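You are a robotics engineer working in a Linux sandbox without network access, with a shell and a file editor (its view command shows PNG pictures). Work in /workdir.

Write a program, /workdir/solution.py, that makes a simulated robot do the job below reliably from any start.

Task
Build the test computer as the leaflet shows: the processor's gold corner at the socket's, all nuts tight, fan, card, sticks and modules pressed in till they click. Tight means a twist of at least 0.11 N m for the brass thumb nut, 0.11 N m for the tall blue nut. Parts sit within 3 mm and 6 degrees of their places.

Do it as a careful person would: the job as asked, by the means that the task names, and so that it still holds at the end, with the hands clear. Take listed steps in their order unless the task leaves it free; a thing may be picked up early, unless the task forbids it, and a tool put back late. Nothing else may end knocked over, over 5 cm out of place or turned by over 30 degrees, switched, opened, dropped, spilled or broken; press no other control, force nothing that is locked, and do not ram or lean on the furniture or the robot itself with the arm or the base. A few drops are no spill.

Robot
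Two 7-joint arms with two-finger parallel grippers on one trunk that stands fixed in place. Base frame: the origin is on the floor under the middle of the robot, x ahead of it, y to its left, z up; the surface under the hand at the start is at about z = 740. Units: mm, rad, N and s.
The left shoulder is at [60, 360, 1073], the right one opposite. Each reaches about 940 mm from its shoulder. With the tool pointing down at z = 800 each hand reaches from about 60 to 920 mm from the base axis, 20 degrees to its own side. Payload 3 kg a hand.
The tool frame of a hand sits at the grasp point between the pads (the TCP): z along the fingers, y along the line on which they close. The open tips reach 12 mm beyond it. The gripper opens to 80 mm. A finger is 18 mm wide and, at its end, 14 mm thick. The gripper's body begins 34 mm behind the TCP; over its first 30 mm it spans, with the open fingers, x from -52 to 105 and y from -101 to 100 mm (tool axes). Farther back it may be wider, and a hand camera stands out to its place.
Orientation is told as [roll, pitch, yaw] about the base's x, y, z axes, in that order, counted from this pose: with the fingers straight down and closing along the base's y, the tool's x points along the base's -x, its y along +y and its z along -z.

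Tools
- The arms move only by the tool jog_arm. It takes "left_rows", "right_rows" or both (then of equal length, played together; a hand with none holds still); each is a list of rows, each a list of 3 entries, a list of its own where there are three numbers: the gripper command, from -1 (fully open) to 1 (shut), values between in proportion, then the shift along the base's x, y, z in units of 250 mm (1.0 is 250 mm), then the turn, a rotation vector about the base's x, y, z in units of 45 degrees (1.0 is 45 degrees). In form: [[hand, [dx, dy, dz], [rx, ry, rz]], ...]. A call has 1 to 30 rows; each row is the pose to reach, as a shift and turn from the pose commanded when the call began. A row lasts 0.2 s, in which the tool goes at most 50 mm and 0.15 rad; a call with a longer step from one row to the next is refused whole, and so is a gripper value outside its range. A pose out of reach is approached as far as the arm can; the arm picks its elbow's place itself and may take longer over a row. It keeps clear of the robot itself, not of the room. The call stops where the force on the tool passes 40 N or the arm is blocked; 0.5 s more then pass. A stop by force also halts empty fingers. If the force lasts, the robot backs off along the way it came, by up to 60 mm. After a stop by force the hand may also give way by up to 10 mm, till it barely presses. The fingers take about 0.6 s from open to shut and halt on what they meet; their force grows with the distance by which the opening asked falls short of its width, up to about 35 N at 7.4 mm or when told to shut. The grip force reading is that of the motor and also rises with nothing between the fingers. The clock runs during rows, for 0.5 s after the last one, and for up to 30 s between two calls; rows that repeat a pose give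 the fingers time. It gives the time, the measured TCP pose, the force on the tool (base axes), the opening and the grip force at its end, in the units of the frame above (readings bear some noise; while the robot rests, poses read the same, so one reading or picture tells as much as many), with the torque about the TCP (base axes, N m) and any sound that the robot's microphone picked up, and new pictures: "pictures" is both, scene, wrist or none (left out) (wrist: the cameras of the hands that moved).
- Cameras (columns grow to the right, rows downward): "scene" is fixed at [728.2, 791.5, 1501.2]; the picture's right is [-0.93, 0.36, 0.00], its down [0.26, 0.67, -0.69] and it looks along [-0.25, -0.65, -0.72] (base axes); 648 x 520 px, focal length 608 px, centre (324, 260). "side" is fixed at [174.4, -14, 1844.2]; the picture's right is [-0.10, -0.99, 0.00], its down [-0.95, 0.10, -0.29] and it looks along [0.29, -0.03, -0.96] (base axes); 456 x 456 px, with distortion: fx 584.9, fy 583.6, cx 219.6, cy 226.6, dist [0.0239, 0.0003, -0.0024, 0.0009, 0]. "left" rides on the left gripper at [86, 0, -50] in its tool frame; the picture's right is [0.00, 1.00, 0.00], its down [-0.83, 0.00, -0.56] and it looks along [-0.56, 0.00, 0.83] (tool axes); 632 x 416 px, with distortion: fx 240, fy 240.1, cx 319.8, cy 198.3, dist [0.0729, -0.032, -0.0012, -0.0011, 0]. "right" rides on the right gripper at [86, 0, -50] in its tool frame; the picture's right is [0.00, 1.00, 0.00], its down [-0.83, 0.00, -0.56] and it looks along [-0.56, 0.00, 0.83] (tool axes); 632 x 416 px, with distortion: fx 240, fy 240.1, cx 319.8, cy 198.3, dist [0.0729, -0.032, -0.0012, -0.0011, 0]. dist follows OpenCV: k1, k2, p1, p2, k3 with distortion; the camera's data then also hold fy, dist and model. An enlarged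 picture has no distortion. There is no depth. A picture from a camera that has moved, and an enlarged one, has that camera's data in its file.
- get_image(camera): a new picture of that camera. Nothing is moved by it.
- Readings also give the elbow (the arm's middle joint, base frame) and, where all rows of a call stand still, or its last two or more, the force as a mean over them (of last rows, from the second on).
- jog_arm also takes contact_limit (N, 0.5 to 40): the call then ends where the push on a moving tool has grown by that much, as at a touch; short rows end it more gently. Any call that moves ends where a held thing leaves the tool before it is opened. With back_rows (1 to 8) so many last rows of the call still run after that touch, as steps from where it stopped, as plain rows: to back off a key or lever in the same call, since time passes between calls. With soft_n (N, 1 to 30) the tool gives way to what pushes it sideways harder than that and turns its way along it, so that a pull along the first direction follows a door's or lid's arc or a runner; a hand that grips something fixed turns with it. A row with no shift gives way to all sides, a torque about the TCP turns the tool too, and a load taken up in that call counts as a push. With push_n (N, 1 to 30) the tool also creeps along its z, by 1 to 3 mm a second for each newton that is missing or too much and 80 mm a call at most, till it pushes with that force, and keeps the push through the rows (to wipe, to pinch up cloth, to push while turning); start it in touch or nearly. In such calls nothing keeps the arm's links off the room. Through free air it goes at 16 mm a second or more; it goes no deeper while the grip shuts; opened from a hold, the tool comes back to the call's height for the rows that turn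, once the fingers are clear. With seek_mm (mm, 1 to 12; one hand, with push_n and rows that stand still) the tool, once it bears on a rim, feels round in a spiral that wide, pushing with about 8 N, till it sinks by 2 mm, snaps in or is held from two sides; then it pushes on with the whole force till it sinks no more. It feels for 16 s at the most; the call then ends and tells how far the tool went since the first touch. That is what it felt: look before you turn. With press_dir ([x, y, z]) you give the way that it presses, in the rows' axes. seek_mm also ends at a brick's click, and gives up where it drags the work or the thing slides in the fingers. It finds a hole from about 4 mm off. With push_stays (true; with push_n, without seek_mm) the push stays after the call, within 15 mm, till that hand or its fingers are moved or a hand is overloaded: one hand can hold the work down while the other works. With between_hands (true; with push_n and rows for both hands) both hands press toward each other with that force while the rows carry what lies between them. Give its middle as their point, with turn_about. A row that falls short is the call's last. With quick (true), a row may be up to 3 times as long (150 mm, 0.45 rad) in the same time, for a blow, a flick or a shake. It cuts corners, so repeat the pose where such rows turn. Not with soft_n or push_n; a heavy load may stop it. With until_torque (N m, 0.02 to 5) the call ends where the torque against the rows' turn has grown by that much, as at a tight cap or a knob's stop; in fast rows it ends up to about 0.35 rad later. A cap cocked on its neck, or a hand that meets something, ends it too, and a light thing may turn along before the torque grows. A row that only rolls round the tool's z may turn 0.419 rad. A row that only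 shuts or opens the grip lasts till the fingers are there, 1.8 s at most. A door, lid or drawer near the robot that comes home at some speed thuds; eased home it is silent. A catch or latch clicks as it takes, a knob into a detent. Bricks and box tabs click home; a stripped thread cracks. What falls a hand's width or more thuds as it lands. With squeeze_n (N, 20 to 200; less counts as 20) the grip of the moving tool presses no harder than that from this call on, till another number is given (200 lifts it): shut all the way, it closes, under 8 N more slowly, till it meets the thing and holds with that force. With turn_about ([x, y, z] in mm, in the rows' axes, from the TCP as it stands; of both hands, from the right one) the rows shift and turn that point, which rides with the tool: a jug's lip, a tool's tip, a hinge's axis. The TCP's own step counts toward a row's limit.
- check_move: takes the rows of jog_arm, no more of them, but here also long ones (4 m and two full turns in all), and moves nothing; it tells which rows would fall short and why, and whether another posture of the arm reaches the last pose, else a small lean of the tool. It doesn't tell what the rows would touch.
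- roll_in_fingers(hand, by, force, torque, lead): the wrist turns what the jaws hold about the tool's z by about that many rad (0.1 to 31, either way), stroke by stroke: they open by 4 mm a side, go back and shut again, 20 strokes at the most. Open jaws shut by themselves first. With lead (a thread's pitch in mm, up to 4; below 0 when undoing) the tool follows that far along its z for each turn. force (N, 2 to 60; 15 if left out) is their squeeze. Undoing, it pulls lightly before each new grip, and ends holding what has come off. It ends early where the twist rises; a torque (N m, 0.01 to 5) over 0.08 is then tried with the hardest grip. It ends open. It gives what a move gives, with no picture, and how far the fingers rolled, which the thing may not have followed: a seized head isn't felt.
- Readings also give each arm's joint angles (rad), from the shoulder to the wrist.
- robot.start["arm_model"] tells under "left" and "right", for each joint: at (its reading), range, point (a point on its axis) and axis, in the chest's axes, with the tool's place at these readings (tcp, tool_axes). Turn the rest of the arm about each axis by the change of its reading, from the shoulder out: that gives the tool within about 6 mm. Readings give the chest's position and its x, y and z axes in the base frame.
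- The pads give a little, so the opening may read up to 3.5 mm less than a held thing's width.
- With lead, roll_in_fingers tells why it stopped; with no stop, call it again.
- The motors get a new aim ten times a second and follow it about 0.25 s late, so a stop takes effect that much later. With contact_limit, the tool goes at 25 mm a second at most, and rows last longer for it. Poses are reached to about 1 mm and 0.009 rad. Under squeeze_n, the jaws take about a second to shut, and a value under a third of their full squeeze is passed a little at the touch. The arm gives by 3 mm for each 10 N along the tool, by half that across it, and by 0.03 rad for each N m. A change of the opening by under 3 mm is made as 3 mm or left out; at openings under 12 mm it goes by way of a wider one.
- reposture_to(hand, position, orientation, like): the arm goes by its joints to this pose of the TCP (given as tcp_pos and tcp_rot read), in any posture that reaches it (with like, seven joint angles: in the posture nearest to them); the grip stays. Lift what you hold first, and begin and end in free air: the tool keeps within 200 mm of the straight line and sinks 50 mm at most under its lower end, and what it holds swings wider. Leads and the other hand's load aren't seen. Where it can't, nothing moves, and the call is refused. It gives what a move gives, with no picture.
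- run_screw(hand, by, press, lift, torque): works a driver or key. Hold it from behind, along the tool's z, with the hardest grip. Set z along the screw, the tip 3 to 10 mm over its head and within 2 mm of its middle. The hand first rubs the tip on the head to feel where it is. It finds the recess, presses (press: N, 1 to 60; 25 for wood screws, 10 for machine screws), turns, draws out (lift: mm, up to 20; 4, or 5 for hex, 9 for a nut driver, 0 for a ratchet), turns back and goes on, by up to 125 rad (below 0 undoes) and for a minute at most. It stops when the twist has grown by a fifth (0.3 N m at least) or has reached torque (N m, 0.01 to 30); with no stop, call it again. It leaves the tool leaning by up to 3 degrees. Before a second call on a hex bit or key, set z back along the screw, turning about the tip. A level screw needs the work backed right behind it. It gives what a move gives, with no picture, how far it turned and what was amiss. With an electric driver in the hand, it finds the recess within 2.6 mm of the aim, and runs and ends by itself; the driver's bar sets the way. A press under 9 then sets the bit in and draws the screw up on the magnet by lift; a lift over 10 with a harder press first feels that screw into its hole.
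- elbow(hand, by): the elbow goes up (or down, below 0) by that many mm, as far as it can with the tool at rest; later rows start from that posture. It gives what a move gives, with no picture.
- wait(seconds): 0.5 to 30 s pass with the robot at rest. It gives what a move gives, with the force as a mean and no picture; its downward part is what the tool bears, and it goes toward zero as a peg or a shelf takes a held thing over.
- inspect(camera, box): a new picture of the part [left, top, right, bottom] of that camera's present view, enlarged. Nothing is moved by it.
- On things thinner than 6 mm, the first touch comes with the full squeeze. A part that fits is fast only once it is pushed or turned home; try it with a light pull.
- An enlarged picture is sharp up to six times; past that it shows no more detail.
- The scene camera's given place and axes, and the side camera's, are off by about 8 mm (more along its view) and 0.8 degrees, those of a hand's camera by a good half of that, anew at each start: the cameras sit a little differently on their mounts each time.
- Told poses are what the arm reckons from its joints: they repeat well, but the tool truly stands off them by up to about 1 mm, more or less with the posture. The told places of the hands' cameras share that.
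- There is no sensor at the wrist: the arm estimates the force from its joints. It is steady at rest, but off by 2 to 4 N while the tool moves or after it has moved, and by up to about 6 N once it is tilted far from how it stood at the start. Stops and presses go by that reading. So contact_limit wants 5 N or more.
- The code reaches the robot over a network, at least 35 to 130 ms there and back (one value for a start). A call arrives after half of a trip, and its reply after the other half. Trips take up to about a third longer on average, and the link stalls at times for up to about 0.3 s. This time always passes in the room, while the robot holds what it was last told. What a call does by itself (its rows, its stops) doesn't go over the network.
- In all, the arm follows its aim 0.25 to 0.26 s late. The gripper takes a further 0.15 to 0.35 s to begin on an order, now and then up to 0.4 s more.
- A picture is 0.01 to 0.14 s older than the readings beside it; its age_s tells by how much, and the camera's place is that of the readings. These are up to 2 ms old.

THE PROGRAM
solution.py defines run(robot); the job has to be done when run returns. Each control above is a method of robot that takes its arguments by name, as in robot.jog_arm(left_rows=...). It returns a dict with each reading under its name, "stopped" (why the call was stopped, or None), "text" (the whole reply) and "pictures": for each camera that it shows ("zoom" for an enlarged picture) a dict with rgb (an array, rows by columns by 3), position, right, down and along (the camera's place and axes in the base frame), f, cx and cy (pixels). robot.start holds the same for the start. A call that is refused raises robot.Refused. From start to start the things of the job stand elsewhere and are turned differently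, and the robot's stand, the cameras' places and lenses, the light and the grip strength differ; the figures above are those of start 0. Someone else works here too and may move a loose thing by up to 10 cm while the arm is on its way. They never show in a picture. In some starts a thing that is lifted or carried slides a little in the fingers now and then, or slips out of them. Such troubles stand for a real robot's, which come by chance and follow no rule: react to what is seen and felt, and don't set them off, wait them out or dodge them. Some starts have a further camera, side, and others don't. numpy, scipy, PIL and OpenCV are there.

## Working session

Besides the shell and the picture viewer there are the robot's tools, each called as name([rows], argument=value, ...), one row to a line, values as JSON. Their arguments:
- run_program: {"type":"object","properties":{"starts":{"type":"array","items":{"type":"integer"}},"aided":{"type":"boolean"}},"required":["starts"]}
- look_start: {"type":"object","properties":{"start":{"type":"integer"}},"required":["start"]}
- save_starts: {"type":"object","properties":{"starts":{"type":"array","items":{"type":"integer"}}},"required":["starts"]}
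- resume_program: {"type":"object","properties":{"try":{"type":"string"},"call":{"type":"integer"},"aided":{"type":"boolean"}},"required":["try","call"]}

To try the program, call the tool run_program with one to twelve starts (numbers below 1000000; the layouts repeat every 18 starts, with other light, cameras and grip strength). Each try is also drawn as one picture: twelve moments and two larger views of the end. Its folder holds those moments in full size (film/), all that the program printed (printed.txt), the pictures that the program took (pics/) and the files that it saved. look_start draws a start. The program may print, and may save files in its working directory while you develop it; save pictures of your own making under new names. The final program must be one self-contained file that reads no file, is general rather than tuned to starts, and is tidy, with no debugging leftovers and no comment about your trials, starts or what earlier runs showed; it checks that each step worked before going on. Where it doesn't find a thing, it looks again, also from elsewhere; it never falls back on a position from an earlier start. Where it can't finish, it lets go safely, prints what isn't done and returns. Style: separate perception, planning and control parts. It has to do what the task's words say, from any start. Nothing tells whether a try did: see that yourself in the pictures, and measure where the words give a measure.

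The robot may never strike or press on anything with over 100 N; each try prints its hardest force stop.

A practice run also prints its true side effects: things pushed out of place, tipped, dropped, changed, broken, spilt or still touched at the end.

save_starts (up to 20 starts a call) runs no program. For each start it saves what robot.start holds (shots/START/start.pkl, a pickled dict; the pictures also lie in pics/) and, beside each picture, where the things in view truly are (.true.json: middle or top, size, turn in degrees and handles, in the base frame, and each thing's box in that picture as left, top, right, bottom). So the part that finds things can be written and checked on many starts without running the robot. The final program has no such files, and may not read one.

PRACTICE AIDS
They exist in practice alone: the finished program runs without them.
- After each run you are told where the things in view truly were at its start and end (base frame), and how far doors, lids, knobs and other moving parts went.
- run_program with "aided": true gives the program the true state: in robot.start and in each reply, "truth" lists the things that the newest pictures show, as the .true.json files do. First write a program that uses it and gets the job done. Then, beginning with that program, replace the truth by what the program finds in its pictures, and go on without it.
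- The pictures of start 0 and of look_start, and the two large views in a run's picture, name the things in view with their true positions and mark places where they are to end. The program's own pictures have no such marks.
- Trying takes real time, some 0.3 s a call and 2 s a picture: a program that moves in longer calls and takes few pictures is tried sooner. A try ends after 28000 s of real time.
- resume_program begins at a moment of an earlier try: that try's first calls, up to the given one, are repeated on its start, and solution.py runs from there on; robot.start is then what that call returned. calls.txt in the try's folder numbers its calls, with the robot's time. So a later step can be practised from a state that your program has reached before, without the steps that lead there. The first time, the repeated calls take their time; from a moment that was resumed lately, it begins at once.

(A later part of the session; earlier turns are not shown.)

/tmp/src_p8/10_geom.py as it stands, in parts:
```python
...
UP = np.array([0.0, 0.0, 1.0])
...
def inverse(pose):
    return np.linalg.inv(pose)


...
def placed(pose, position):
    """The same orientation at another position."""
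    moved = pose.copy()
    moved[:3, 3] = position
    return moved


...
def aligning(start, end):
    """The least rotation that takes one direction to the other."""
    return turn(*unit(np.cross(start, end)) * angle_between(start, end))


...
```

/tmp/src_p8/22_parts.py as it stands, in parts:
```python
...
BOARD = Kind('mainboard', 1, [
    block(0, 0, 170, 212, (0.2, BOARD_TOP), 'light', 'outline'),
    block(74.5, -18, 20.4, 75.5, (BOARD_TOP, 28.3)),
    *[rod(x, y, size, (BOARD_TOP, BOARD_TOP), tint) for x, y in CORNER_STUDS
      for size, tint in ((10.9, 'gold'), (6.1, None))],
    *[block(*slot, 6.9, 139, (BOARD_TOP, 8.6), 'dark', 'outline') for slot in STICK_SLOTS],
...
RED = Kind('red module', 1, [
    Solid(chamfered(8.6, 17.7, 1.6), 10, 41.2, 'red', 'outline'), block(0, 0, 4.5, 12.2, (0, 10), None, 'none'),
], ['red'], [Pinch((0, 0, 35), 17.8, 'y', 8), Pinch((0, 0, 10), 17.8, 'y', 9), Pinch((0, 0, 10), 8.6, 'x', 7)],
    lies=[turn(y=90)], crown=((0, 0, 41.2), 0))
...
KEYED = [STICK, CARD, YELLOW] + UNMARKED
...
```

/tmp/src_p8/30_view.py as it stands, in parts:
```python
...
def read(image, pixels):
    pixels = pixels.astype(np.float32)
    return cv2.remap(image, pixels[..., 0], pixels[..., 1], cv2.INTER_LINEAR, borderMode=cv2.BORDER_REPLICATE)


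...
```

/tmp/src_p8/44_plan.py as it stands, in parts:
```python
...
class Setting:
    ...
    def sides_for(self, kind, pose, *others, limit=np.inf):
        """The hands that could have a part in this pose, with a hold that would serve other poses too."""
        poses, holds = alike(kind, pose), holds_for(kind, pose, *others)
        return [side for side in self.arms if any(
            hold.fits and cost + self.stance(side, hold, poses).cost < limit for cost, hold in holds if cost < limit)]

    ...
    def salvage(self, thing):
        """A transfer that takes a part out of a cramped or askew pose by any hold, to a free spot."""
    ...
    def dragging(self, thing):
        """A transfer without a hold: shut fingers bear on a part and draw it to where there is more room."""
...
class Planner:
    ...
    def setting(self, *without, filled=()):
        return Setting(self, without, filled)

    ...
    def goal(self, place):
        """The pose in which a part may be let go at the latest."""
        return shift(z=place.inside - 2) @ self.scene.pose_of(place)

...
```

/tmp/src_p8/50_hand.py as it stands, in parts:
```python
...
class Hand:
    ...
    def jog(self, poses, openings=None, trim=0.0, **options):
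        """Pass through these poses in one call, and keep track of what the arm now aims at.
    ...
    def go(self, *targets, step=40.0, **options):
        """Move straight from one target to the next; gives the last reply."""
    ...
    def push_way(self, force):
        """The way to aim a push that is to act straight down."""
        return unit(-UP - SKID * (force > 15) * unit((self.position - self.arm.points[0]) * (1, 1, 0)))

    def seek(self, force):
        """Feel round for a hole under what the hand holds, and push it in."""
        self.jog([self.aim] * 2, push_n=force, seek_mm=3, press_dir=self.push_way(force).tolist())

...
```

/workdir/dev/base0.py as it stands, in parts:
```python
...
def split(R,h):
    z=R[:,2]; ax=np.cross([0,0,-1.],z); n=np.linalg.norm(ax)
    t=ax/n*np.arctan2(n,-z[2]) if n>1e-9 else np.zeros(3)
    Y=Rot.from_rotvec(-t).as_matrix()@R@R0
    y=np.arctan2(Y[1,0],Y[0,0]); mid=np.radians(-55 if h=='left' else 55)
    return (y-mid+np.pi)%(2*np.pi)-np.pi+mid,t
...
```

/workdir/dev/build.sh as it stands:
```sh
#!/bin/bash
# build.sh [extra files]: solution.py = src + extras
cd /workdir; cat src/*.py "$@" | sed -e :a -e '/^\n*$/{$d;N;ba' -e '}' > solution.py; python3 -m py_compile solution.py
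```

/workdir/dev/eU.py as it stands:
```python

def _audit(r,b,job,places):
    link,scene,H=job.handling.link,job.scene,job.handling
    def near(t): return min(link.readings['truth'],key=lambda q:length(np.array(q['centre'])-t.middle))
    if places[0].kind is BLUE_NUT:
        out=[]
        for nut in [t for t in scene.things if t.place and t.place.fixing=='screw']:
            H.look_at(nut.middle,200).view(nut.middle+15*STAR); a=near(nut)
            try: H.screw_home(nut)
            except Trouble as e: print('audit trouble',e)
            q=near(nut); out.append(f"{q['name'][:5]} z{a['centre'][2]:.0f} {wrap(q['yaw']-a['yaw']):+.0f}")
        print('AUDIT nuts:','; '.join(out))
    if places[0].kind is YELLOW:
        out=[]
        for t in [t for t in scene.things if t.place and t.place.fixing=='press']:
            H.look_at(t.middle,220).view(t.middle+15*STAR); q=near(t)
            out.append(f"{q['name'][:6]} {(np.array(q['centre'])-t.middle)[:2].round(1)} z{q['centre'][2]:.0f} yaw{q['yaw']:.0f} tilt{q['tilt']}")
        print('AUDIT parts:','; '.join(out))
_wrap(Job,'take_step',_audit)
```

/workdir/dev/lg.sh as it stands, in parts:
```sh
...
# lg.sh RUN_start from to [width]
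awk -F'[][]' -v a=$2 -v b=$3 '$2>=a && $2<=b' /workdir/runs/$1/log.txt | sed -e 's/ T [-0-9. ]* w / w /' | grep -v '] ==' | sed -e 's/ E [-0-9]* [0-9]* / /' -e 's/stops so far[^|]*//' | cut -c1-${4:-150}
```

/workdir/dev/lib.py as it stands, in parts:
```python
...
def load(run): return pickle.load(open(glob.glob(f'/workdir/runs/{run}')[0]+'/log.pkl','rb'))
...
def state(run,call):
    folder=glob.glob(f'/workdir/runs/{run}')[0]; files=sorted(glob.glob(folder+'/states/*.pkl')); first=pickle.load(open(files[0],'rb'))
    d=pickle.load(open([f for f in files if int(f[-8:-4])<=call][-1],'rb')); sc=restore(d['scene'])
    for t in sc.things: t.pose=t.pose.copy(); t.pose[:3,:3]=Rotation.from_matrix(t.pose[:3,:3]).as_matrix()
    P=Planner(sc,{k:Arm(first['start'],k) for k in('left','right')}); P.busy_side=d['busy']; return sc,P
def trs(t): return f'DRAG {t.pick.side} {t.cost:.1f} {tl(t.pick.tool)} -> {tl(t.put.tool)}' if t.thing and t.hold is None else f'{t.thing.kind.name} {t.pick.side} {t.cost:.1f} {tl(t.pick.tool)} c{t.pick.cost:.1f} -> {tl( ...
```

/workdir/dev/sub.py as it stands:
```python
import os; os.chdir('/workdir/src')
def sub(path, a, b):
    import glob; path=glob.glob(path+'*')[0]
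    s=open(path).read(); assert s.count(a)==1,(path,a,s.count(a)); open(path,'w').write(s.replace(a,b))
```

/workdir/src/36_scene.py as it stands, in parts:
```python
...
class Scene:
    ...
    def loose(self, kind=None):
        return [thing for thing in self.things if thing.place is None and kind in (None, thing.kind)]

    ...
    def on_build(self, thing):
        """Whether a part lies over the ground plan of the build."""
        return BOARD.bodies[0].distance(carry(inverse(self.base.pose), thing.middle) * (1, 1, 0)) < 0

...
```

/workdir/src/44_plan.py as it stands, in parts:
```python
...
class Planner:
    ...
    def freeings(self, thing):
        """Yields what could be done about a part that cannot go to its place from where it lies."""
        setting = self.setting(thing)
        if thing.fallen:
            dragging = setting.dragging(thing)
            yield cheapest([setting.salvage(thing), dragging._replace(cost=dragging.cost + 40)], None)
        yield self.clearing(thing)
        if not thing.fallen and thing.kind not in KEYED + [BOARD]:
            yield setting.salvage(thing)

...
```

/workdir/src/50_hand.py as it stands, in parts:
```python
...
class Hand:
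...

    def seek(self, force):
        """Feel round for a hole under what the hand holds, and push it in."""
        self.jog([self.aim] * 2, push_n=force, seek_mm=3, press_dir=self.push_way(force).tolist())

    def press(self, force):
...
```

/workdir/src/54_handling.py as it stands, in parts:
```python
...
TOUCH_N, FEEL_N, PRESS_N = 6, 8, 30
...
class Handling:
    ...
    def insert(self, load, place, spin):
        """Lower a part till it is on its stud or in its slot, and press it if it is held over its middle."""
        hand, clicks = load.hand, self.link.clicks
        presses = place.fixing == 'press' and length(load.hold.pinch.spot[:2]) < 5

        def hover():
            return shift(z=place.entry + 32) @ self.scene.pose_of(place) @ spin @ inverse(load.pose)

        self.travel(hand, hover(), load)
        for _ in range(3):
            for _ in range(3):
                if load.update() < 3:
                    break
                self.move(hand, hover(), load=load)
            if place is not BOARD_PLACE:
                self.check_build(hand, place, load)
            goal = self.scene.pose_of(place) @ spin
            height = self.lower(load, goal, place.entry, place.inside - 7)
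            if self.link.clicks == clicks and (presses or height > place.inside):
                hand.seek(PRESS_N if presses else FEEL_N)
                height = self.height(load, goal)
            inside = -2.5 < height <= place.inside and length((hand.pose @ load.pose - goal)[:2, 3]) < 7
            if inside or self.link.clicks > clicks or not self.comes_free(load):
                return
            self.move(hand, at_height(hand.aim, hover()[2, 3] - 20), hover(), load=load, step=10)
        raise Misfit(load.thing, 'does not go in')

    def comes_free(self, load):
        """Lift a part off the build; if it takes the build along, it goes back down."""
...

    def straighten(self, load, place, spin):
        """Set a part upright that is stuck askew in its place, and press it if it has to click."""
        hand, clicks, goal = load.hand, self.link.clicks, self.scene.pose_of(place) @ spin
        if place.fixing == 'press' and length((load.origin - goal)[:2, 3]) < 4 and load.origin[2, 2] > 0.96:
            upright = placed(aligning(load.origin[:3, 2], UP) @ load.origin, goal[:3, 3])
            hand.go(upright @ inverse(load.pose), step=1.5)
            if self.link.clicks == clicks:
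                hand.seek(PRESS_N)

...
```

```bash
cd /workdir && head -12 dev/lib.py; cat > dev/t20.py <<'E'
exec(open('/workdir/dev/lib.py').read())
import time
sc,P=state('047_start265',1206)
t=sc.loose(RED)[0]; S=P.setting(t); print(t.middle,t.fallen,sc.on_build(t))
print('sides',S.sides_for(RED,t.pose))
t0=time.time(); r=S.salvage(t); print('salvage',trs(r),time.time()-t0)
if r.thing: print(r.put.part.round(2), r.hold.pinch.width)
t0=time.time(); print('drag',trs(S.dragging(t)),time.time()-t0)
E
python3 dev/t20.py; sed -n '560,575p' src/44_plan.py; sed -n '117,150p' src/54_handling.py
```

```text
import glob,pickle,sys,time
for _f in sorted(glob.glob('/workdir/src/*.py')): exec(compile(open(_f).read(),_f,'exec'))
np.set_printoptions(precision=2,suppress=True,linewidth=200)
def load(run): return pickle.load(open(glob.glob(f'/workdir/runs/{run}')[0]+'/log.pkl','rb'))
def told(p):
    M=np.array([p['right'],p['down'],p['along']]).T; u,s,v=np.linalg.svd(M); T=np.eye(4); T[:3,:3]=u@v; T[:3,3]=p['position']; return T
def tcp(p):
    T=np.eye(4); T[:3,:3]=p['R']; T[:3,3]=p['tcp']; return T
NOM=np.eye(4); NOM[:3,:3]=np.array([[0,1,0],[-np.cos(np.radians(34)),0,-np.sin(np.radians(34))],[-np.sin(np.radians(34)),0,np.cos(np.radians(34))]]).T; NOM[:3,3]=86,0,-50
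def six(T): return np.r_[T[:3,3],Rotation.from_matrix(T[:3,:3]).as_rotvec(degrees=True)]
def overlay(view,items,scale=1,gamma=0.7,crop=None):
    im=(255*(np.clip(view.rgb,0,255)/255)**gamma).astype(np.uint8)[...,::-1].copy()
[ 646.28 -143.15  760.6 ] False False
sides ['right']
salvage red module right 36.6 (646,-143,791 y87 p0) c2.0 -> (469,-6,789 y-180 p0) c1.0 ASIDE ROUGH [ 0.   0.  50.7] 2.133319616317749
[[  0.    -1.     0.   469.01]
 [  0.95   0.     0.31 -21.35]
 [ -0.31  -0.     0.95 740.7 ]
 [  0.     0.     0.     1.  ]] 9
drag DRAG right 4.2 (646,-143,793 y90 p0) -> (609,-169,793 y90 p0) 0.3294863700866699
        others.sort(key=lambda other: (not self.setting(thing, other).sides_for(thing.kind, thing.pose),
                                       length(other.middle - thing.middle) - other.kind.radius))
        transfers = (self.removal(other, thing.middle) for other in others
                     if other.kind not in KEYED or abs(other.pose[2, 2]) < 0.9)
        return next((transfer for transfer in transfers if transfer.thing), NO_TRANSFER)

    def uncovering(self, board):
        """A transfer that shifts the mainboard off as many as may be of the spots not yet seen."""
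        setting = self.setting(board)
        for pose in sorted(setting.board_rest_poses(board), key=lambda pose: len(self.scene.covered(pose, 12))):
            transfer = setting.transfer(board, board.pose, pose, limit=EASY / 2)
            if transfer.thing and len(self.scene.covered(pose)) < len(self.scene.covered(board.pose)):
                return transfer
        return self.removal(board, self.scene.covered(board.pose).mean(0))

    def removal(self, thing, avoided):
    def pick(self, hand, transfer):
        """Measure a part from close by and shut the fingers on it."""
        thing, hold, stance = transfer.thing, transfer.hold, transfer.pick
        relief = self.planner.setting().relief
        outlook = lookout(stance.tool)
        self.planner.shunned.append(stance)
        self.travel(hand, shift(z=np.clip(8 - relief.sinking(outlook, hold.fingers, 4), 0, 40)) @ outlook,
                    opening=min(OPEN, hold.opening + 16))
        before, thing.doubtful = thing.pose, True
        if not thing.askew and not find_again(hand, self.scene, thing):
            self.scene.lose(thing)
            self.look_around(hand)
            raise Trouble(f'the {thing.kind.name} is not where it was')
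        pose = thing.pose @ inverse(before) @ stance.part
        tool = pose @ hold.tool
        blocked = -self.planner.setting(thing).relief.sinking(tool, hold.fingers, 0)
        if blocked > 1.5:
            raise Trouble(f'there is no room for the hand at the {thing.kind.name}')
        tool = shift(z=max(0.0, blocked)) @ tool
        hand.opening = hold.opening
        self.move(hand, backed(tool, 45), *[backed(tool, 26)] * 2)
        hand.go(*[backed(tool, height) for height in (4, 2.5, 1.2, 0)], step=5, contact_limit=10)
        if hand.position[2] - tool[2, 3] > 2.5:
            raise Trouble(f'the fingers met something at the {thing.kind.name}')
        unstrained = hand.position
        hand.set_fingers(0)
        less, more = (0.55 * hold.pinch.width, 4) if hold.pinch.rough else (3.5, 1.5)
        if not -less < hand.width - hold.pinch.width < more or (thing.fallen and length(hand.reading('ft_force')) > 22):
            hand.set_fingers(hold.opening)
            raise Trouble(f'the fingers did not get the {thing.kind.name}')
        self.planner.shunned.pop()
        thing.doubtful = False
        return Load(hand, thing, hold, hand.give_in(unstrained) @ pose, self.scene.screens)
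```

```bash
cd /workdir && python3 - <<'E'
exec(open('/workdir/dev/sub.py').read())
sub('44','''if not thing.fallen and thing.kind not in KEYED + [BOARD]:''','''if not thing.fallen and thing.kind is not BOARD:''')
sub('54','''            if inside or self.link.clicks > clicks or not self.comes_free(load):
''','''            if inside and place.fixing == 'press' and self.link.clicks == clicks:
                self.set_upright(load, (hand.pose @ load.pose)[:3, 3])
            if inside or self.link.clicks > clicks or not self.comes_free(load):
''')
sub('54','''    def straighten(self, load, place, spin):
''','''    def set_upright(self, load, foot):
        """Take the lean out of a held part, with its foot at this point."""
        pose = load.hand.pose @ load.pose
        upright = placed(aligning(pose[:3, 2], UP) @ pose, foot) @ inverse(load.pose)
        load.hand.go(upright, upright, step=1.5)

    def straighten(self, load, place, spin):
''')
sub('54','''            upright = placed(aligning(load.origin[:3, 2], UP) @ load.origin, goal[:3, 3])
            hand.go(upright @ inverse(load.pose), step=1.5)
''','''            self.set_upright(load, goal[:3, 3])
''')
E
grep -n -A45 "^class Load" src/52_eyes.py; echo '{"try":"047_start263","call":897}' > dev/cfg.json; sed -i 's/if places\[0\].kind is BLUE_NUT:/if places[0].kind is BLUE_NUT and not _CFG.get("try"):/' dev/eU.py; dev/build.sh dev/hook.py dev/eU.py
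```

```text
150:class Load:
151-    """A part in a hand: pose is its pose in the tool's axes, kept up by looking at it."""
152-
153-    def __init__(self, hand, thing, hold, pose, screens=()):
154-        self.hand, self.thing, self.hold, self.width = hand, thing, hold, hand.width
155-        self.origin = pose
156-        self.pose = self.centred(inverse(hand.pose) @ pose)
157-        self.sighting = Sighting(hand, thing.kind, self.pose, 2, screens)
158-
159-    def centred(self, pose):
160-        """The pose as the pads leave it: midway between them and square to them."""
161-        spot, axis = carry(pose, self.hold.pinch.spot), pose[:3, :3] @ self.hold.pinch.axis
162-        squaring = np.eye(4) if self.thing.kind is BOARD else aligning(axis, (0, np.sign(axis[1]), 0))
163-        return shift(spot[0], 0, spot[2]) @ squaring @ shift(*-spot) @ pose
164-
165-    @property
166-    def held(self):
167-        return self.hand.opening == 0 and self.hand.width > (1.0 if self.hold.pinch.rough else max(2.0, self.width - 4))
168-
169-    def check(self):
170-        if not self.held:
171-            raise Trouble(f'the {self.thing.kind.name} slipped out of the fingers')
172-
173-    def update(self):
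174-        """Look at the part and take account of any sliding; gives how far that has moved its corners."""
175-        before, old, corners = self.pose, self.sighting, self.thing.kind.corners
176-        new = Sighting(self.hand, self.thing.kind, old.pose, 5)
177-        slide = new.pose @ inverse(before) if old.score < STILL_THERE and new.score > FOUND else new.slide_since(old)
178-        if slide is not None:
179-            self.sighting, self.pose = new, self.centred(slide @ before)
180-        return np.linalg.norm(carry(before, corners) - carry(self.pose, corners), axis=1).max()
181-
182-
```

resume_program(try="047_start263", call=897, aided=true)

```text
start 263: the program ran to its end; ended at 1740 s after 141 calls; force stops 0; side effects: none; picture: runs/048_start263/film.png
truly, at the start (base frame, mm): small mainboard middle [537.0, 365.0, 772.0], turned 129.0 degrees; orange board spacer middle [713.0, 328.0, 747.0], turned 4.0 degrees; orange board spacer middle [440.0, 237.0, 747.0], turned -129.0 degrees; small processor middle [522.0, -161.0, 757.0], turned -92.0 degrees; heat sink middle [473.0, -421.0, 755.0], turned 8.0 degrees; brass thumb nut middle [480.0, 211.0, 747.0], turned 128.0 degrees; brass thumb nut middle [400.0, 48.0, 747.0], turned -63.0 degrees; brass thumb nut middle [455.0, 85.0, 747.0], turned 59.0 degrees; brass thumb nut middle [389.0, -2.0, 747.0], turned 168.0 degrees; tall blue nut middle [447.0, 31.0, 755.0], turned -85.0 degrees; tall blue nut middle [390.0, -49.0, 749.0], turned -151.0 degrees; white sink fan middle [492.0, -238.0, 752.0], turned -109.0 degrees; blue memory stick middle [667.0, -285.0, 762.0], turned -90.0 degrees; blue memory stick middle [625.0, -285.0, 762.0], turned -90.0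 degrees; green network card middle [625.0, -152.0, 776.0], turned -90.0 degrees; yellow power module middle [580.0, -374.0, 751.0], turned -10.0 degrees
truly, at the end (base frame, mm): small mainboard middle [576.0, 29.0, 797.0], turned -91.0 degrees; orange board spacer middle [498.0, -65.0, 775.0], turned -50.0 degrees; orange board spacer middle [649.0, -67.0, 775.0], turned 3.0 degrees; orange board spacer middle [653.0, 125.0, 775.0], turned -85.0 degrees; small processor middle [575.0, 11.0, 790.0], turned -91.0 degrees; heat sink middle [576.0, 11.0, 808.0], turned 89.0 degrees; brass thumb nut middle [498.0, -65.0, 791.0], turned 74.0 degrees; brass thumb nut middle [653.0, 124.0, 791.0], turned -75.0 degrees; brass thumb nut middle [501.0, 127.0, 791.0], turned 126.0 degrees; brass thumb nut middle [650.0, -68.0, 791.0], turned -140.0 degrees; tall blue nut middle [574.0, -39.0, 817.0], turned -84.0 degrees; tall blue nut middle [576.0, 61.0, 817.0], turned 29.0 degrees; white sink fan middle [576.0, 11.0, 827.0], turned -91.0 degrees; blue memory stick middle [621.0, 11.0, 803.0], turned -91.0 degrees; blue memory stick middle [529.0, 12.0, 803.0], turned -91.0 degrees; green network card middle [577.0, 104.0, 817.0], turned -91.0 degrees
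AUDIT parts: blue m [-0.2 -0. ] z803 yaw-91 tilt0; blue m [-0.  -0.6] z803 yaw-91 tilt0; yellow [-1.  0.] z805 yaw-91 tilt5; white  [0.5 0. ] z827 yaw-91 tilt0; brass  [ 7.8 49.9] z791 yaw-75 tilt0; blue m [ 23.5 -49.1] z803 yaw-91 tilt0; green  [0.6 0.3] z817 yaw-91 tilt0
```

```bash
cd /workdir; sed -e 's/ T [-0-9. ]* w / w /' -e 's/ E [-0-9]* [0-9]* / /' runs/048_start263/log.txt | grep -E "==|TRANSFER|sight|height|seek|seated|contact=6|slid|push_n" | cut -c1-200; sed -n '17,20p' runs/048_start263/log.txt | cut -c1-200
```

```text
[0] == network card 1 sim 1520 real 2105 cpu 2
[0] TRANSFER network card right 2.1 (626,-154,795 y-0 p0) -> (577,103,839 y-1 p0) PLACE [ 0. 0. 50.]
[9] sight v2 network card 0.77 [-1.2 0. 0.8 -0.4 0.6 -0. ]
[13] sight v3 network card 0.75 [-0.1 -0. -0.2 -0. 0.9 0. ]
[17] r  6r g0 contact=6 > 576.9 102.9 841.4 | 0.1 0.0 -1.4 | F 1 0 -0 w 13.7 row 5: TOUCH
[17] height network card 5.0 xy [-0.1 -0.2]
[18] r  2r g0 push_n=30 seek_mm=3 > 576.2 100.0 838.2 | 3.5 -0.2 -1.1 | F 0 -0 -2 w 13.7 the right went: [-0.5, -3.3, -3.1] | row 2: SANK/HELD
[18] height network card 1.9 xy [-0.6 -0.1]
[23] seated v6 network card 0.84 [ 0.3 -0. 0.2 0.2 0.1 0. ]
[23] == network card 1 sim 1554 real 2186 cpu 3
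[29] r  6r g0 contact=6 > 577.5 102.5 863.1 | 0.0 -0.1 89.0 | F 1 -1 -1 w 0.0 row 6: TOUCH
[30] r  8r g0 push_n=30 > 577.8 104.2 860.3 | -0.8 -0.9 89.1 | F -2 1 31 w 0.0 heard: snap
[34] seated v9 network card 0.64 [ 0. -0.4 0.8 -0.5 -0.6 -0.2]
[34] == red module 1 sim 1568 real 2207 cpu 3
[34] TRANSFER red module right 2.2 (516,-340,780 y0 p4) -> (647,73,824 y-1 p4) PLACE [ 0. 0. 35.]
[42] sight v11 red module 0.59 [-1.5 -0.2 0.6 -0.2 0.5 0.1]
[46] sight v12 red module 0.78 [-0.8 0. 0.4 -0.1 0.3 0.2]
[50] r  5r g0 contact=6 > 646.6 73.9 826.1 | 0.1 4.3 -1.2 | F 1 -0 -4 w 18.3 row 5: TOUCH
[50] height red module 4.9 xy [-0.2 0.2]
[51] r  2r g0 push_n=30 seek_mm=3 > 646.3 73.9 820.5 | -0.4 3.6 -1.2 | F 0 -1 -0 w 17.9 the right went: [-0.2, 0.3, -5.7] | heard: snap | row 2: SANK/HELD
[51] height red module -0.7 xy [-0.1 -0.1]
[55] seated v15 red module 0.54 [-1.3 -1.2 -1.1 -1.7 1.8 -1. ]
[55] == purple module 1 sim 1602 real 2280 cpu 5
[55] TRANSFER purple module right 0.5 (571,-240,790 y90 p0) -> (506,61,833 y89 p-0) PLACE [ 0. 0. 45.]
[63] sight v17 purple module 0.89 [-2.7 -0.1 1.5 0.4 -1.7 0.2]
[67] sight v18 purple module 0.86 [ 3.7 0. -2.2 0.2 -0.3 -0. ]
[71] r  4r g0 contact=6 > 506.9 60.6 834.7 | 0.0 0.2 88.7 | F 1 -0 -1 w 7.4 row 4: TOUCH
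[71] height purple module 3.4 xy [0.6 0.6]
[72] r  2r g0 push_n=30 seek_mm=3 > 505.8 60.1 830.9 | 0.1 0.2 88.9 | F 0 -1 -0 w 7.4 the right went: [0.2, 0.1, -0.8] | heard: snap | row 2: SANK/HELD
[72] height purple module -0.4 xy [-0.6 0.1]
[76] seated v21 purple module 0.78 [-0. 0.3 -0.3 0.4 -0.4 0.2]
[76] == yellow module 1 sim 1629 real 2321 cpu 6
[85] == yellow module 1 sim 1644 real 2340 cpu 15
[85] TRANSFER yellow module right 14.5 (582,-362,759 y79 p1) -> (505,-14,828 y-1 p0) PLACE HANDOVER [5.9 0. 5. ]
[91] sight v25 yellow module 0.55 [ 0.2 -0.2 -1. -0.3 -1.1 0.1]
[96] sight v26 yellow module 0.57 [-0.1 -0. 0.2 -0.1 0.4 -0.1]
[105] sight v27 yellow module 0.35 [ 0. 0. -0. -0. -0. -0.]
[109] sight v28 yellow module 0.49 [ 0.8 -0.1 -0.6 -0.7 -2.8 0.6]
[113] l  6r g0 contact=6 > 504.1 -13.2 829.1 | -0.2 -0.1 -0.8 | F -1 1 0 w 49.5 row 6: TOUCH
[113] height yellow module 5.8 xy [ 0.1 -0.3]
[114] l  2r g0 push_n=30 seek_mm=3 > 501.9 -12.8 822.2 | -0.6 -1.7 -0.4 | F 1 -0 -2 w 49.5 the left went: [-1.8, 0.2, -6.9] | heard: snap | row 2: SANK/HELD
[114] height yellow module -1.1 xy [-1.1 -0.2]
[118] seated v31 yellow module 0.52 [-0.6 0.4 -2.5 1.3 0.4 1.1]
[17] height network card 5.0 xy [-0.1 -0.2]
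[18] r  2r g0 push_n=30 seek_mm=3 > 576.2 100.0 838.2 | 3.5 -0.2 -1.1 | F 0 -0 -2 T 0.14 0.28 -0.04 w 13.7 E -196 1259 the right went: [-0.5, -3.3, -3.1] | row 2: SANK/HELD
[18] height network card 1.9 xy [-0.6 -0.1]
[19] r  4r g0  > 576.6 102.7 838.4 | -0.2 0.0 -1.2 | F -1 -2 -3 T -0.14 0.01 0.07 w 13.7 E -187 1253 
```

```bash
cd /workdir && grep -n "seek(" src/*.py; python3 - <<'E'
exec(open('/workdir/dev/sub.py').read())
sub('50','''    def seek(self, force):
        """Feel round for a hole under what the hand holds, and push it in."""
        self.jog([self.aim] * 2, push_n=force, seek_mm=3, press_dir=self.push_way(force).tolist())
''','''    def seek(self, force, reach=3):
        """Feel round so far for a hole under what the hand holds, and push it in."""
        self.jog([self.aim] * 2, push_n=force, seek_mm=reach, press_dir=self.push_way(force).tolist())
''')
sub('54','''                hand.seek(PRESS_N if presses else FEEL_N)
''','''                hand.seek(PRESS_N if presses else FEEL_N, 3 if height > place.inside else 1)
''')
E
dev/build.sh dev/hook.py dev/eU.py; cat > dev/pl.sh <<'E'
#!/bin/bash
sed -e 's/ T [-0-9. ]* w / w /' -e 's/ E [-0-9]* [0-9]* / /' -e 's/stops so far[^|]*//' /workdir/runs/$1/log.txt | grep -E "TROUBLE|height|seek|contact=6|slid|push_n|snap" | cut -c1-200
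E
chmod +x dev/pl.sh
```

```text
src/50_hand.py:94:    def seek(self, force):
src/54_handling.py:221:            hand.seek(FEEL_N)
src/54_handling.py:282:                hand.seek(PRESS_N if presses else FEEL_N)
src/54_handling.py:313:                hand.seek(PRESS_N)
```

resume_program(try="047_start263", call=897, aided=true)

```text
start 263: the program ran to its end; ended at 1768 s after 154 calls; force stops 0; side effects: none; picture: runs/049_start263/film.png
truly, at the start (base frame, mm): small mainboard middle [537.0, 365.0, 772.0], turned 129.0 degrees; orange board spacer middle [713.0, 328.0, 747.0], turned 4.0 degrees; orange board spacer middle [440.0, 237.0, 747.0], turned -129.0 degrees; small processor middle [522.0, -161.0, 757.0], turned -92.0 degrees; heat sink middle [473.0, -421.0, 755.0], turned 8.0 degrees; brass thumb nut middle [480.0, 211.0, 747.0], turned 128.0 degrees; brass thumb nut middle [400.0, 48.0, 747.0], turned -63.0 degrees; brass thumb nut middle [455.0, 85.0, 747.0], turned 59.0 degrees; brass thumb nut middle [389.0, -2.0, 747.0], turned 168.0 degrees; tall blue nut middle [447.0, 31.0, 755.0], turned -85.0 degrees; tall blue nut middle [390.0, -49.0, 749.0], turned -151.0 degrees; white sink fan middle [492.0, -238.0, 752.0], turned -109.0 degrees; blue memory stick middle [667.0, -285.0, 762.0], turned -90.0 degrees; blue memory stick middle [625.0, -285.0, 762.0], turned -90.0 degrees; green network card middle [625.0, -152.0, 776.0], turned -90.0 degrees; yellow power module middle [580.0, -374.0, 751.0], turned -10.0 degrees
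truly, at the end (base frame, mm): small mainboard middle [576.0, 29.0, 797.0], turned -91.0 degrees; orange board spacer middle [501.0, 127.0, 775.0], turned -68.0 degrees; orange board spacer middle [498.0, -65.0, 775.0], turned -50.0 degrees; orange board spacer middle [649.0, -67.0, 775.0], turned 3.0 degrees; orange board spacer middle [653.0, 125.0, 775.0], turned -85.0 degrees; heat sink middle [576.0, 10.0, 808.0], turned 89.0 degrees; brass thumb nut middle [498.0, -65.0, 791.0], turned 74.0 degrees; brass thumb nut middle [653.0, 124.0, 791.0], turned -75.0 degrees; brass thumb nut middle [501.0, 127.0, 791.0], turned 126.0 degrees; brass thumb nut middle [650.0, -68.0, 791.0], turned -140.0 degrees; tall blue nut middle [574.0, -39.0, 817.0], turned -84.0 degrees; tall blue nut middle [576.0, 61.0, 817.0], turned 29.0 degrees; white sink fan middle [576.0, 10.0, 827.0], turned -91.0 degrees; blue memory stick middle [621.0, 10.0, 803.0], turned -91.0 degrees; blue memory stick middle [529.0, 12.0, 803.0], turned -91.0 degrees; green network card middle [577.0, 103.0, 817.0], turned -91.0 degrees
AUDIT parts: blue m [-0.1 -0.9] z803 yaw-91 tilt0; blue m [ 0.1 -0.5] z803 yaw-91 tilt0; yellow [ 0.2 -0. ] z805 yaw-91 tilt0; white  [ 0.6 -0.9] z827 yaw-91 tilt0; brass  [ 6.7 50.1] z791 yaw-75 tilt0; purple [0.6 0.1] z809 yaw-91 tilt0; green  [0.5 0.3] z817 yaw-91 tilt0
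```

```bash
cd /workdir && dev/pl.sh 049_start263
```

```text
[17] r  6r g0 contact=6 > 576.7 103.6 840.5 | -0.1 0.1 -1.4 | F 1 0 -0 w 13.7 row 6: TOUCH
[17] height network card 4.6 xy [-0.2 0.3]
[18] r  2r g0 push_n=30 seek_mm=1 > 576.7 103.5 839.5 | 0.3 0.0 0.3 | F -1 -4 10 w 13.7 the right went: [-0.1, 0.0, -1.4]
[18] height network card 3.6 xy [-0.1 0.5]
[30] r  6r g0 contact=6 > 577.1 103.1 864.8 | 0.1 0.2 89.1 | F 0 0 1 w 0.0 row 6: TOUCH
[31] r  8r g0 push_n=30 > 577.2 104.0 860.2 | -0.6 -0.8 89.0 | F -2 -0 31 w 0.0 heard: snap
[51] r  5r g0 contact=6 > 646.6 73.8 828.8 | 0.0 4.0 -1.3 | F 1 -1 -0 w 18.3 row 5: TOUCH
[51] height red module 7.9 xy [ 0.7 -0.1]
[52] r  2r g0 push_n=30 seek_mm=3 > 639.7 67.8 821.0 | -7.9 0.2 -0.5 | F -2 -0 2 w 17.9 the right went: [-6.8, -6.1, -7.7] | row 2: SANK/HELD
[52] height red module 0.6 xy [ -4. -10.8]
[56] slid 4.1
[63] r  4r g0 contact=6 > 646.8 74.1 826.1 | -0.1 -1.9 -1.2 | F 2 -1 -1 w 17.9 row 4: TOUCH
[63] height red module 6.7 xy [0.4 0. ]
[64] r  2r g0 push_n=30 seek_mm=3 > 646.0 73.6 819.7 | 0.5 -3.2 -1.2 | F 2 0 -1 w 17.9 the right went: [-0.8, -0.2, -6.2] | heard: snap | row 2: SANK/HELD
[64] height red module 0.3 xy [ 0.4 -0.1]
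[80] slid 1.9
[84] r  4r g0 contact=6 > 507.1 60.2 833.5 | 0.4 -1.5 88.7 | F 1 -1 -2 w 7.4 row 4: TOUCH
[84] height purple module 3.0 xy [ 0.5 -0.3]
[85] r  2r g0 push_n=30 seek_mm=1 > 506.0 59.9 830.5 | -0.3 -1.2 88.9 | F -1 -1 -0 w 7.4 the right went: [-0.8, -0.2, -3.3] | heard: snap | row 2: SANK/HELD
[85] height purple module 0.0 xy [-0.1 -0.8]
[126] l  6r g0 contact=6 > 504.6 -12.9 827.2 | 0.1 -0.1 -0.9 | F 2 2 -3 w 49.5 row 6: TOUCH
[126] height yellow module 4.4 xy [0.4 0.3]
[127] l  2r g0 push_n=30 seek_mm=1 > 504.5 -13.2 821.7 | 0.0 -0.4 -1.0 | F -2 2 2 w 49.5 the left went: [-0.1, -0.2, -5.4] | heard: snap | row 2: SANK/HELD
[127] height yellow module -1.1 xy [ 0.5 -0.1]
```

```bash
cd /workdir && cat > dev/tilts.py <<'E'
import glob,pickle,sys
for pat in sys.argv[1:]:
  for d in sorted(glob.glob(f'/workdir/runs/{pat}/views')):
    last={}
    for f in sorted(glob.glob(d+'/*.pkl'))[-45:]:
        for q in pickle.load(open(f,'rb')).get('truth') or []:
            if any(w in q['name'] for w in('yellow','purple','red ','card','fan')) and 800<q['centre'][2]<829: last[q['name'][:6]]=(q['centre'][2],q['tilt'])
    if last: print(d.split('/')[-2],last)
E
timeout 500 python3 dev/tilts.py '02[3-8]*' '047*'; grep -h -B1 -A1 "push_n=30 seek" runs/0{38,41,47}*/log.txt | grep height | awk 'NR%2==1{k=$3; h=($4=="xy")?0:$(NF-3); for(i=3;i<=NF;i++) if($i=="xy") h=$(i-1); a[k]=a[k]" "h} END{for(k in a) print k":"a[k]}'
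```

```text
024_start90 {'white ': (827.0, 0), 'green ': (817.0, 2)}
024_start91 {'white ': (827.0, 0), 'green ': (821.0, 8)}
024_start92 {'white ': (827.0, 0)}
024_start93 {'white ': (827.0, 0), 'green ': (818.0, 3)}
025_start101 {'white ': (827.0, 0), 'green ': (817.0, 1)}
025_start102 {'white ': (827.0, 0), 'green ': (817.0, 1), 'yellow': (805.0, 4)}
025_start103 {'white ': (827.0, 0)}
025_start104 {'white ': (827.0, 0)}
025_start105 {'white ': (827.0, 0), 'green ': (817.0, 1)}
025_start106 {'white ': (827.0, 0)}
025_start107 {'white ': (827.0, 0)}
025_start99 {'white ': (827.0, 0), 'green ': (817.0, 1)}
026_start116 {'green ': (817.0, 1)}
027_start109 {'white ': (827.0, 0), 'green ': (817.0, 1)}
027_start110 {'white ': (827.0, 0)}
027_start111 {'white ': (827.0, 0)}
027_start143 {'white ': (827.0, 0)}
028_start144 {'white ': (827.0, 0), 'green ': (817.0, 1)}
028_start145 {'white ': (827.0, 0), 'green ': (817.0, 1), 'yellow': (805.0, 2)}
028_start146 {'white ': (827.0, 0)}
028_start147 {'white ': (827.0, 0), 'green ': (817.0, 0)}
028_start148 {'white ': (827.0, 0)}
028_start149 {'white ': (827.0, 0)}
028_start150 {'white ': (827.0, 0)}
028_start152 {'white ': (827.0, 0), 'green ': (817.0, 0)}
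028_start154 {'white ': (827.0, 0)}
028_start159 {'white ': (827.0, 0), 'green ': (817.0, 1)}
028_start161 {'white ': (827.0, 0)}
047_start252 {'white ': (827.0, 0), 'green ': (817.0, 4)}
047_start253 {'white ': (827.0, 0), 'green ': (817.0, 0), 'yellow': (805.0, 0)}
047_start263 {'white ': (827.0, 0), 'green ': (817.0, 4), 'yellow': (805.0, 2)}
047_start264 {'white ': (827.0, 0), 'green ': (818.0, 2)}
047_start265 {'white ': (827.0, 0)}
047_start266 {'white ': (827.0, 0)}
network: 4.9 5.1 5.0 8.5 6.8 5.4 6.0 5.5 8.3 3.4 4.8 5.0 5.3 6.3 5.6 5.3 4.6 5.3 4.7 4.3 4.5 5.0 4.9 5.3 5.2 4.4 3.8 4.7 4.9 5.0 5.0 6.9 6.4 6.9 3.6
fan: 1.0 0.9 1.3 2.5 1.5 1.4 1.3 1.1 1.3 0.8 2.3 1.3 1.5 1.3 0.8 1.0 1.1 1.4 2.8 0.7 1.4 0.8 1.4 1.2 0.1 0.4 1.1 1.2 1.1 0.4
purple: 0.8 3.6 3.1 4.0 1.0 0.8 0.5 3.3 0.7 0.9 1.3 2.6 2.6 -0.0 0.4 0.8 0.7 0.9 2.8 -0.2 2.9 2.0 1.2 0.8
red: 5.4 5.8 5.3 8.6 6.6 5.5 5.7 8.1 6.0 5.0 4.7 6.7 5.9 4.9 8.3 5.8 5.6 5.3 5.9 6.6 8.6 6.5 8.3 4.5 4.6 5.1 5.8 7.1
yellow: 6.0 4.7 6.4 8.1 6.0 6.3 4.9 4.0 5.0 5.2 8.0 7.1 5.2 4.1 6.2 6.2 6.4 5.6 6.0 5.9 6.4 5.8 5.3 4.1 5.0 5.8 7.3
```

```bash
cd /workdir; cat dev/cfg.json; cat dev/build.sh; wc -l src/*; grep -n "def insert" -A75 src/54_handling*
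```

```text
{"try":"047_start263","call":897}
#!/bin/bash
# build.sh [extra files]: solution.py = src + extras
cd /workdir; cat src/*.py "$@" | sed -e :a -e '/^\n*$/{$d;N;ba' -e '}' > solution.py; python3 -m py_compile solution.py
    33 src/00_head.py
   209 src/10_geom.py
    42 src/20_robot.py
   227 src/22_parts.py
   236 src/30_view.py
    30 src/32_camera.py
   252 src/34_find.py
   206 src/36_scene.py
   125 src/40_arm.py
    81 src/42_clear.py
   581 src/44_plan.py
   166 src/50_hand.py
   182 src/52_eyes.py
   452 src/54_handling.py
   187 src/60_job.py
  3009 total
263:    def insert(self, load, place, spin):
264-        """Lower a part till it is on its stud or in its slot, and press it if it is held over its middle."""
265-        hand, clicks = load.hand, self.link.clicks
266-        presses = place.fixing == 'press' and length(load.hold.pinch.spot[:2]) < 5
267-
268-        def hover():
269-            return shift(z=place.entry + 32) @ self.scene.pose_of(place) @ spin @ inverse(load.pose)
270-
271-        self.travel(hand, hover(), load)
272-        for _ in range(3):
273-            for _ in range(3):
274-                if load.update() < 3:
275-                    break
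276-                self.move(hand, hover(), load=load)
277-            if place is not BOARD_PLACE:
278-                self.check_build(hand, place, load)
279-            goal = self.scene.pose_of(place) @ spin
280-            height = self.lower(load, goal, place.entry, place.inside - 7)
281-            if self.link.clicks == clicks and (presses or height > place.inside):
282-                hand.seek(PRESS_N if presses else FEEL_N, 3 if height > place.inside else 1)
283-                height = self.height(load, goal)
284-            inside = -2.5 < height <= place.inside and length((hand.pose @ load.pose - goal)[:2, 3]) < 7
285-            if inside and place.fixing == 'press' and self.link.clicks == clicks:
286-                self.set_upright(load, (hand.pose @ load.pose)[:3, 3])
287-            if inside or self.link.clicks > clicks or not self.comes_free(load):
288-                return
289-            self.move(hand, at_height(hand.aim, hover()[2, 3] - 20), hover(), load=load, step=10)
290-        raise Misfit(load.thing, 'does not go in')
291-
292-    def comes_free(self, load):
293-        """Lift a part off the build; if it takes the build along, it goes back down."""
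294-        hand, start = load.hand, load.hand.aim
295-        hand.go(shift(z=9) @ start, step=3)
296-        free = hand.position[2] > start[2, 3] + 6.5 or hand.reading('ft_force')[2] > -4
297-        if not free:
298-            hand.go(start, step=3)
299-        return free
300-
301-    def set_upright(self, load, foot):
302-        """Take the lean out of a held part, with its foot at this point."""
303-        pose = load.hand.pose @ load.pose
304-        upright = placed(aligning(pose[:3, 2], UP) @ pose, foot) @ inverse(load.pose)
305-        load.hand.go(upright, upright, step=1.5)
306-
307-    def straighten(self, load, place, spin):
308-        """Set a part upright that is stuck askew in its place, and press it if it has to click."""
309-        hand, clicks, goal = load.hand, self.link.clicks, self.scene.pose_of(place) @ spin
310-        if place.fixing == 'press' and length((load.origin - goal)[:2, 3]) < 4 and load.origin[2, 2] > 0.96:
311-            self.set_upright(load, goal[:3, 3])
312-            if self.link.clicks == clicks:
313-                hand.seek(PRESS_N)
314-
315-    def check_seated(self, hand, thing):
316-        """Look whether a part that was just let go is in its place; if not, it counts as lost."""
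317-        place = thing.place
318-        for second_look in (False, True):
319-            if second_look:
320-                self.check_build(hand, place)
321-            merit, pose = measure_seated(hand, self.scene, thing, place.entry + 4)
322-            if thing.done or (merit > STILL_THERE and self.scene.sits(place, pose)):
323-                thing.done = thing.done or not place.fixing
324-                level = self.scene.pose_of(place)[2, 3]
325-                thing.pose = at_height(pose, level) if thing.done and place is not BOARD_PLACE else pose
326-                return
327-        self.scene.lose(thing)
328-        raise Trouble(f'the {thing.kind.name} is not in its place')
329-
330-    # Making fast
331-
332-    def make_fast(self, thing):
333-        if thing.place.fixing == 'screw':
334-            self.screw_home(thing)
335-        elif thing.place.fixing == 'press':
336-            self.press_home(thing)
337-        else:
338-            self.check_seated(self.look_at(thing.middle, 170 + thing.kind.radius), thing)
```

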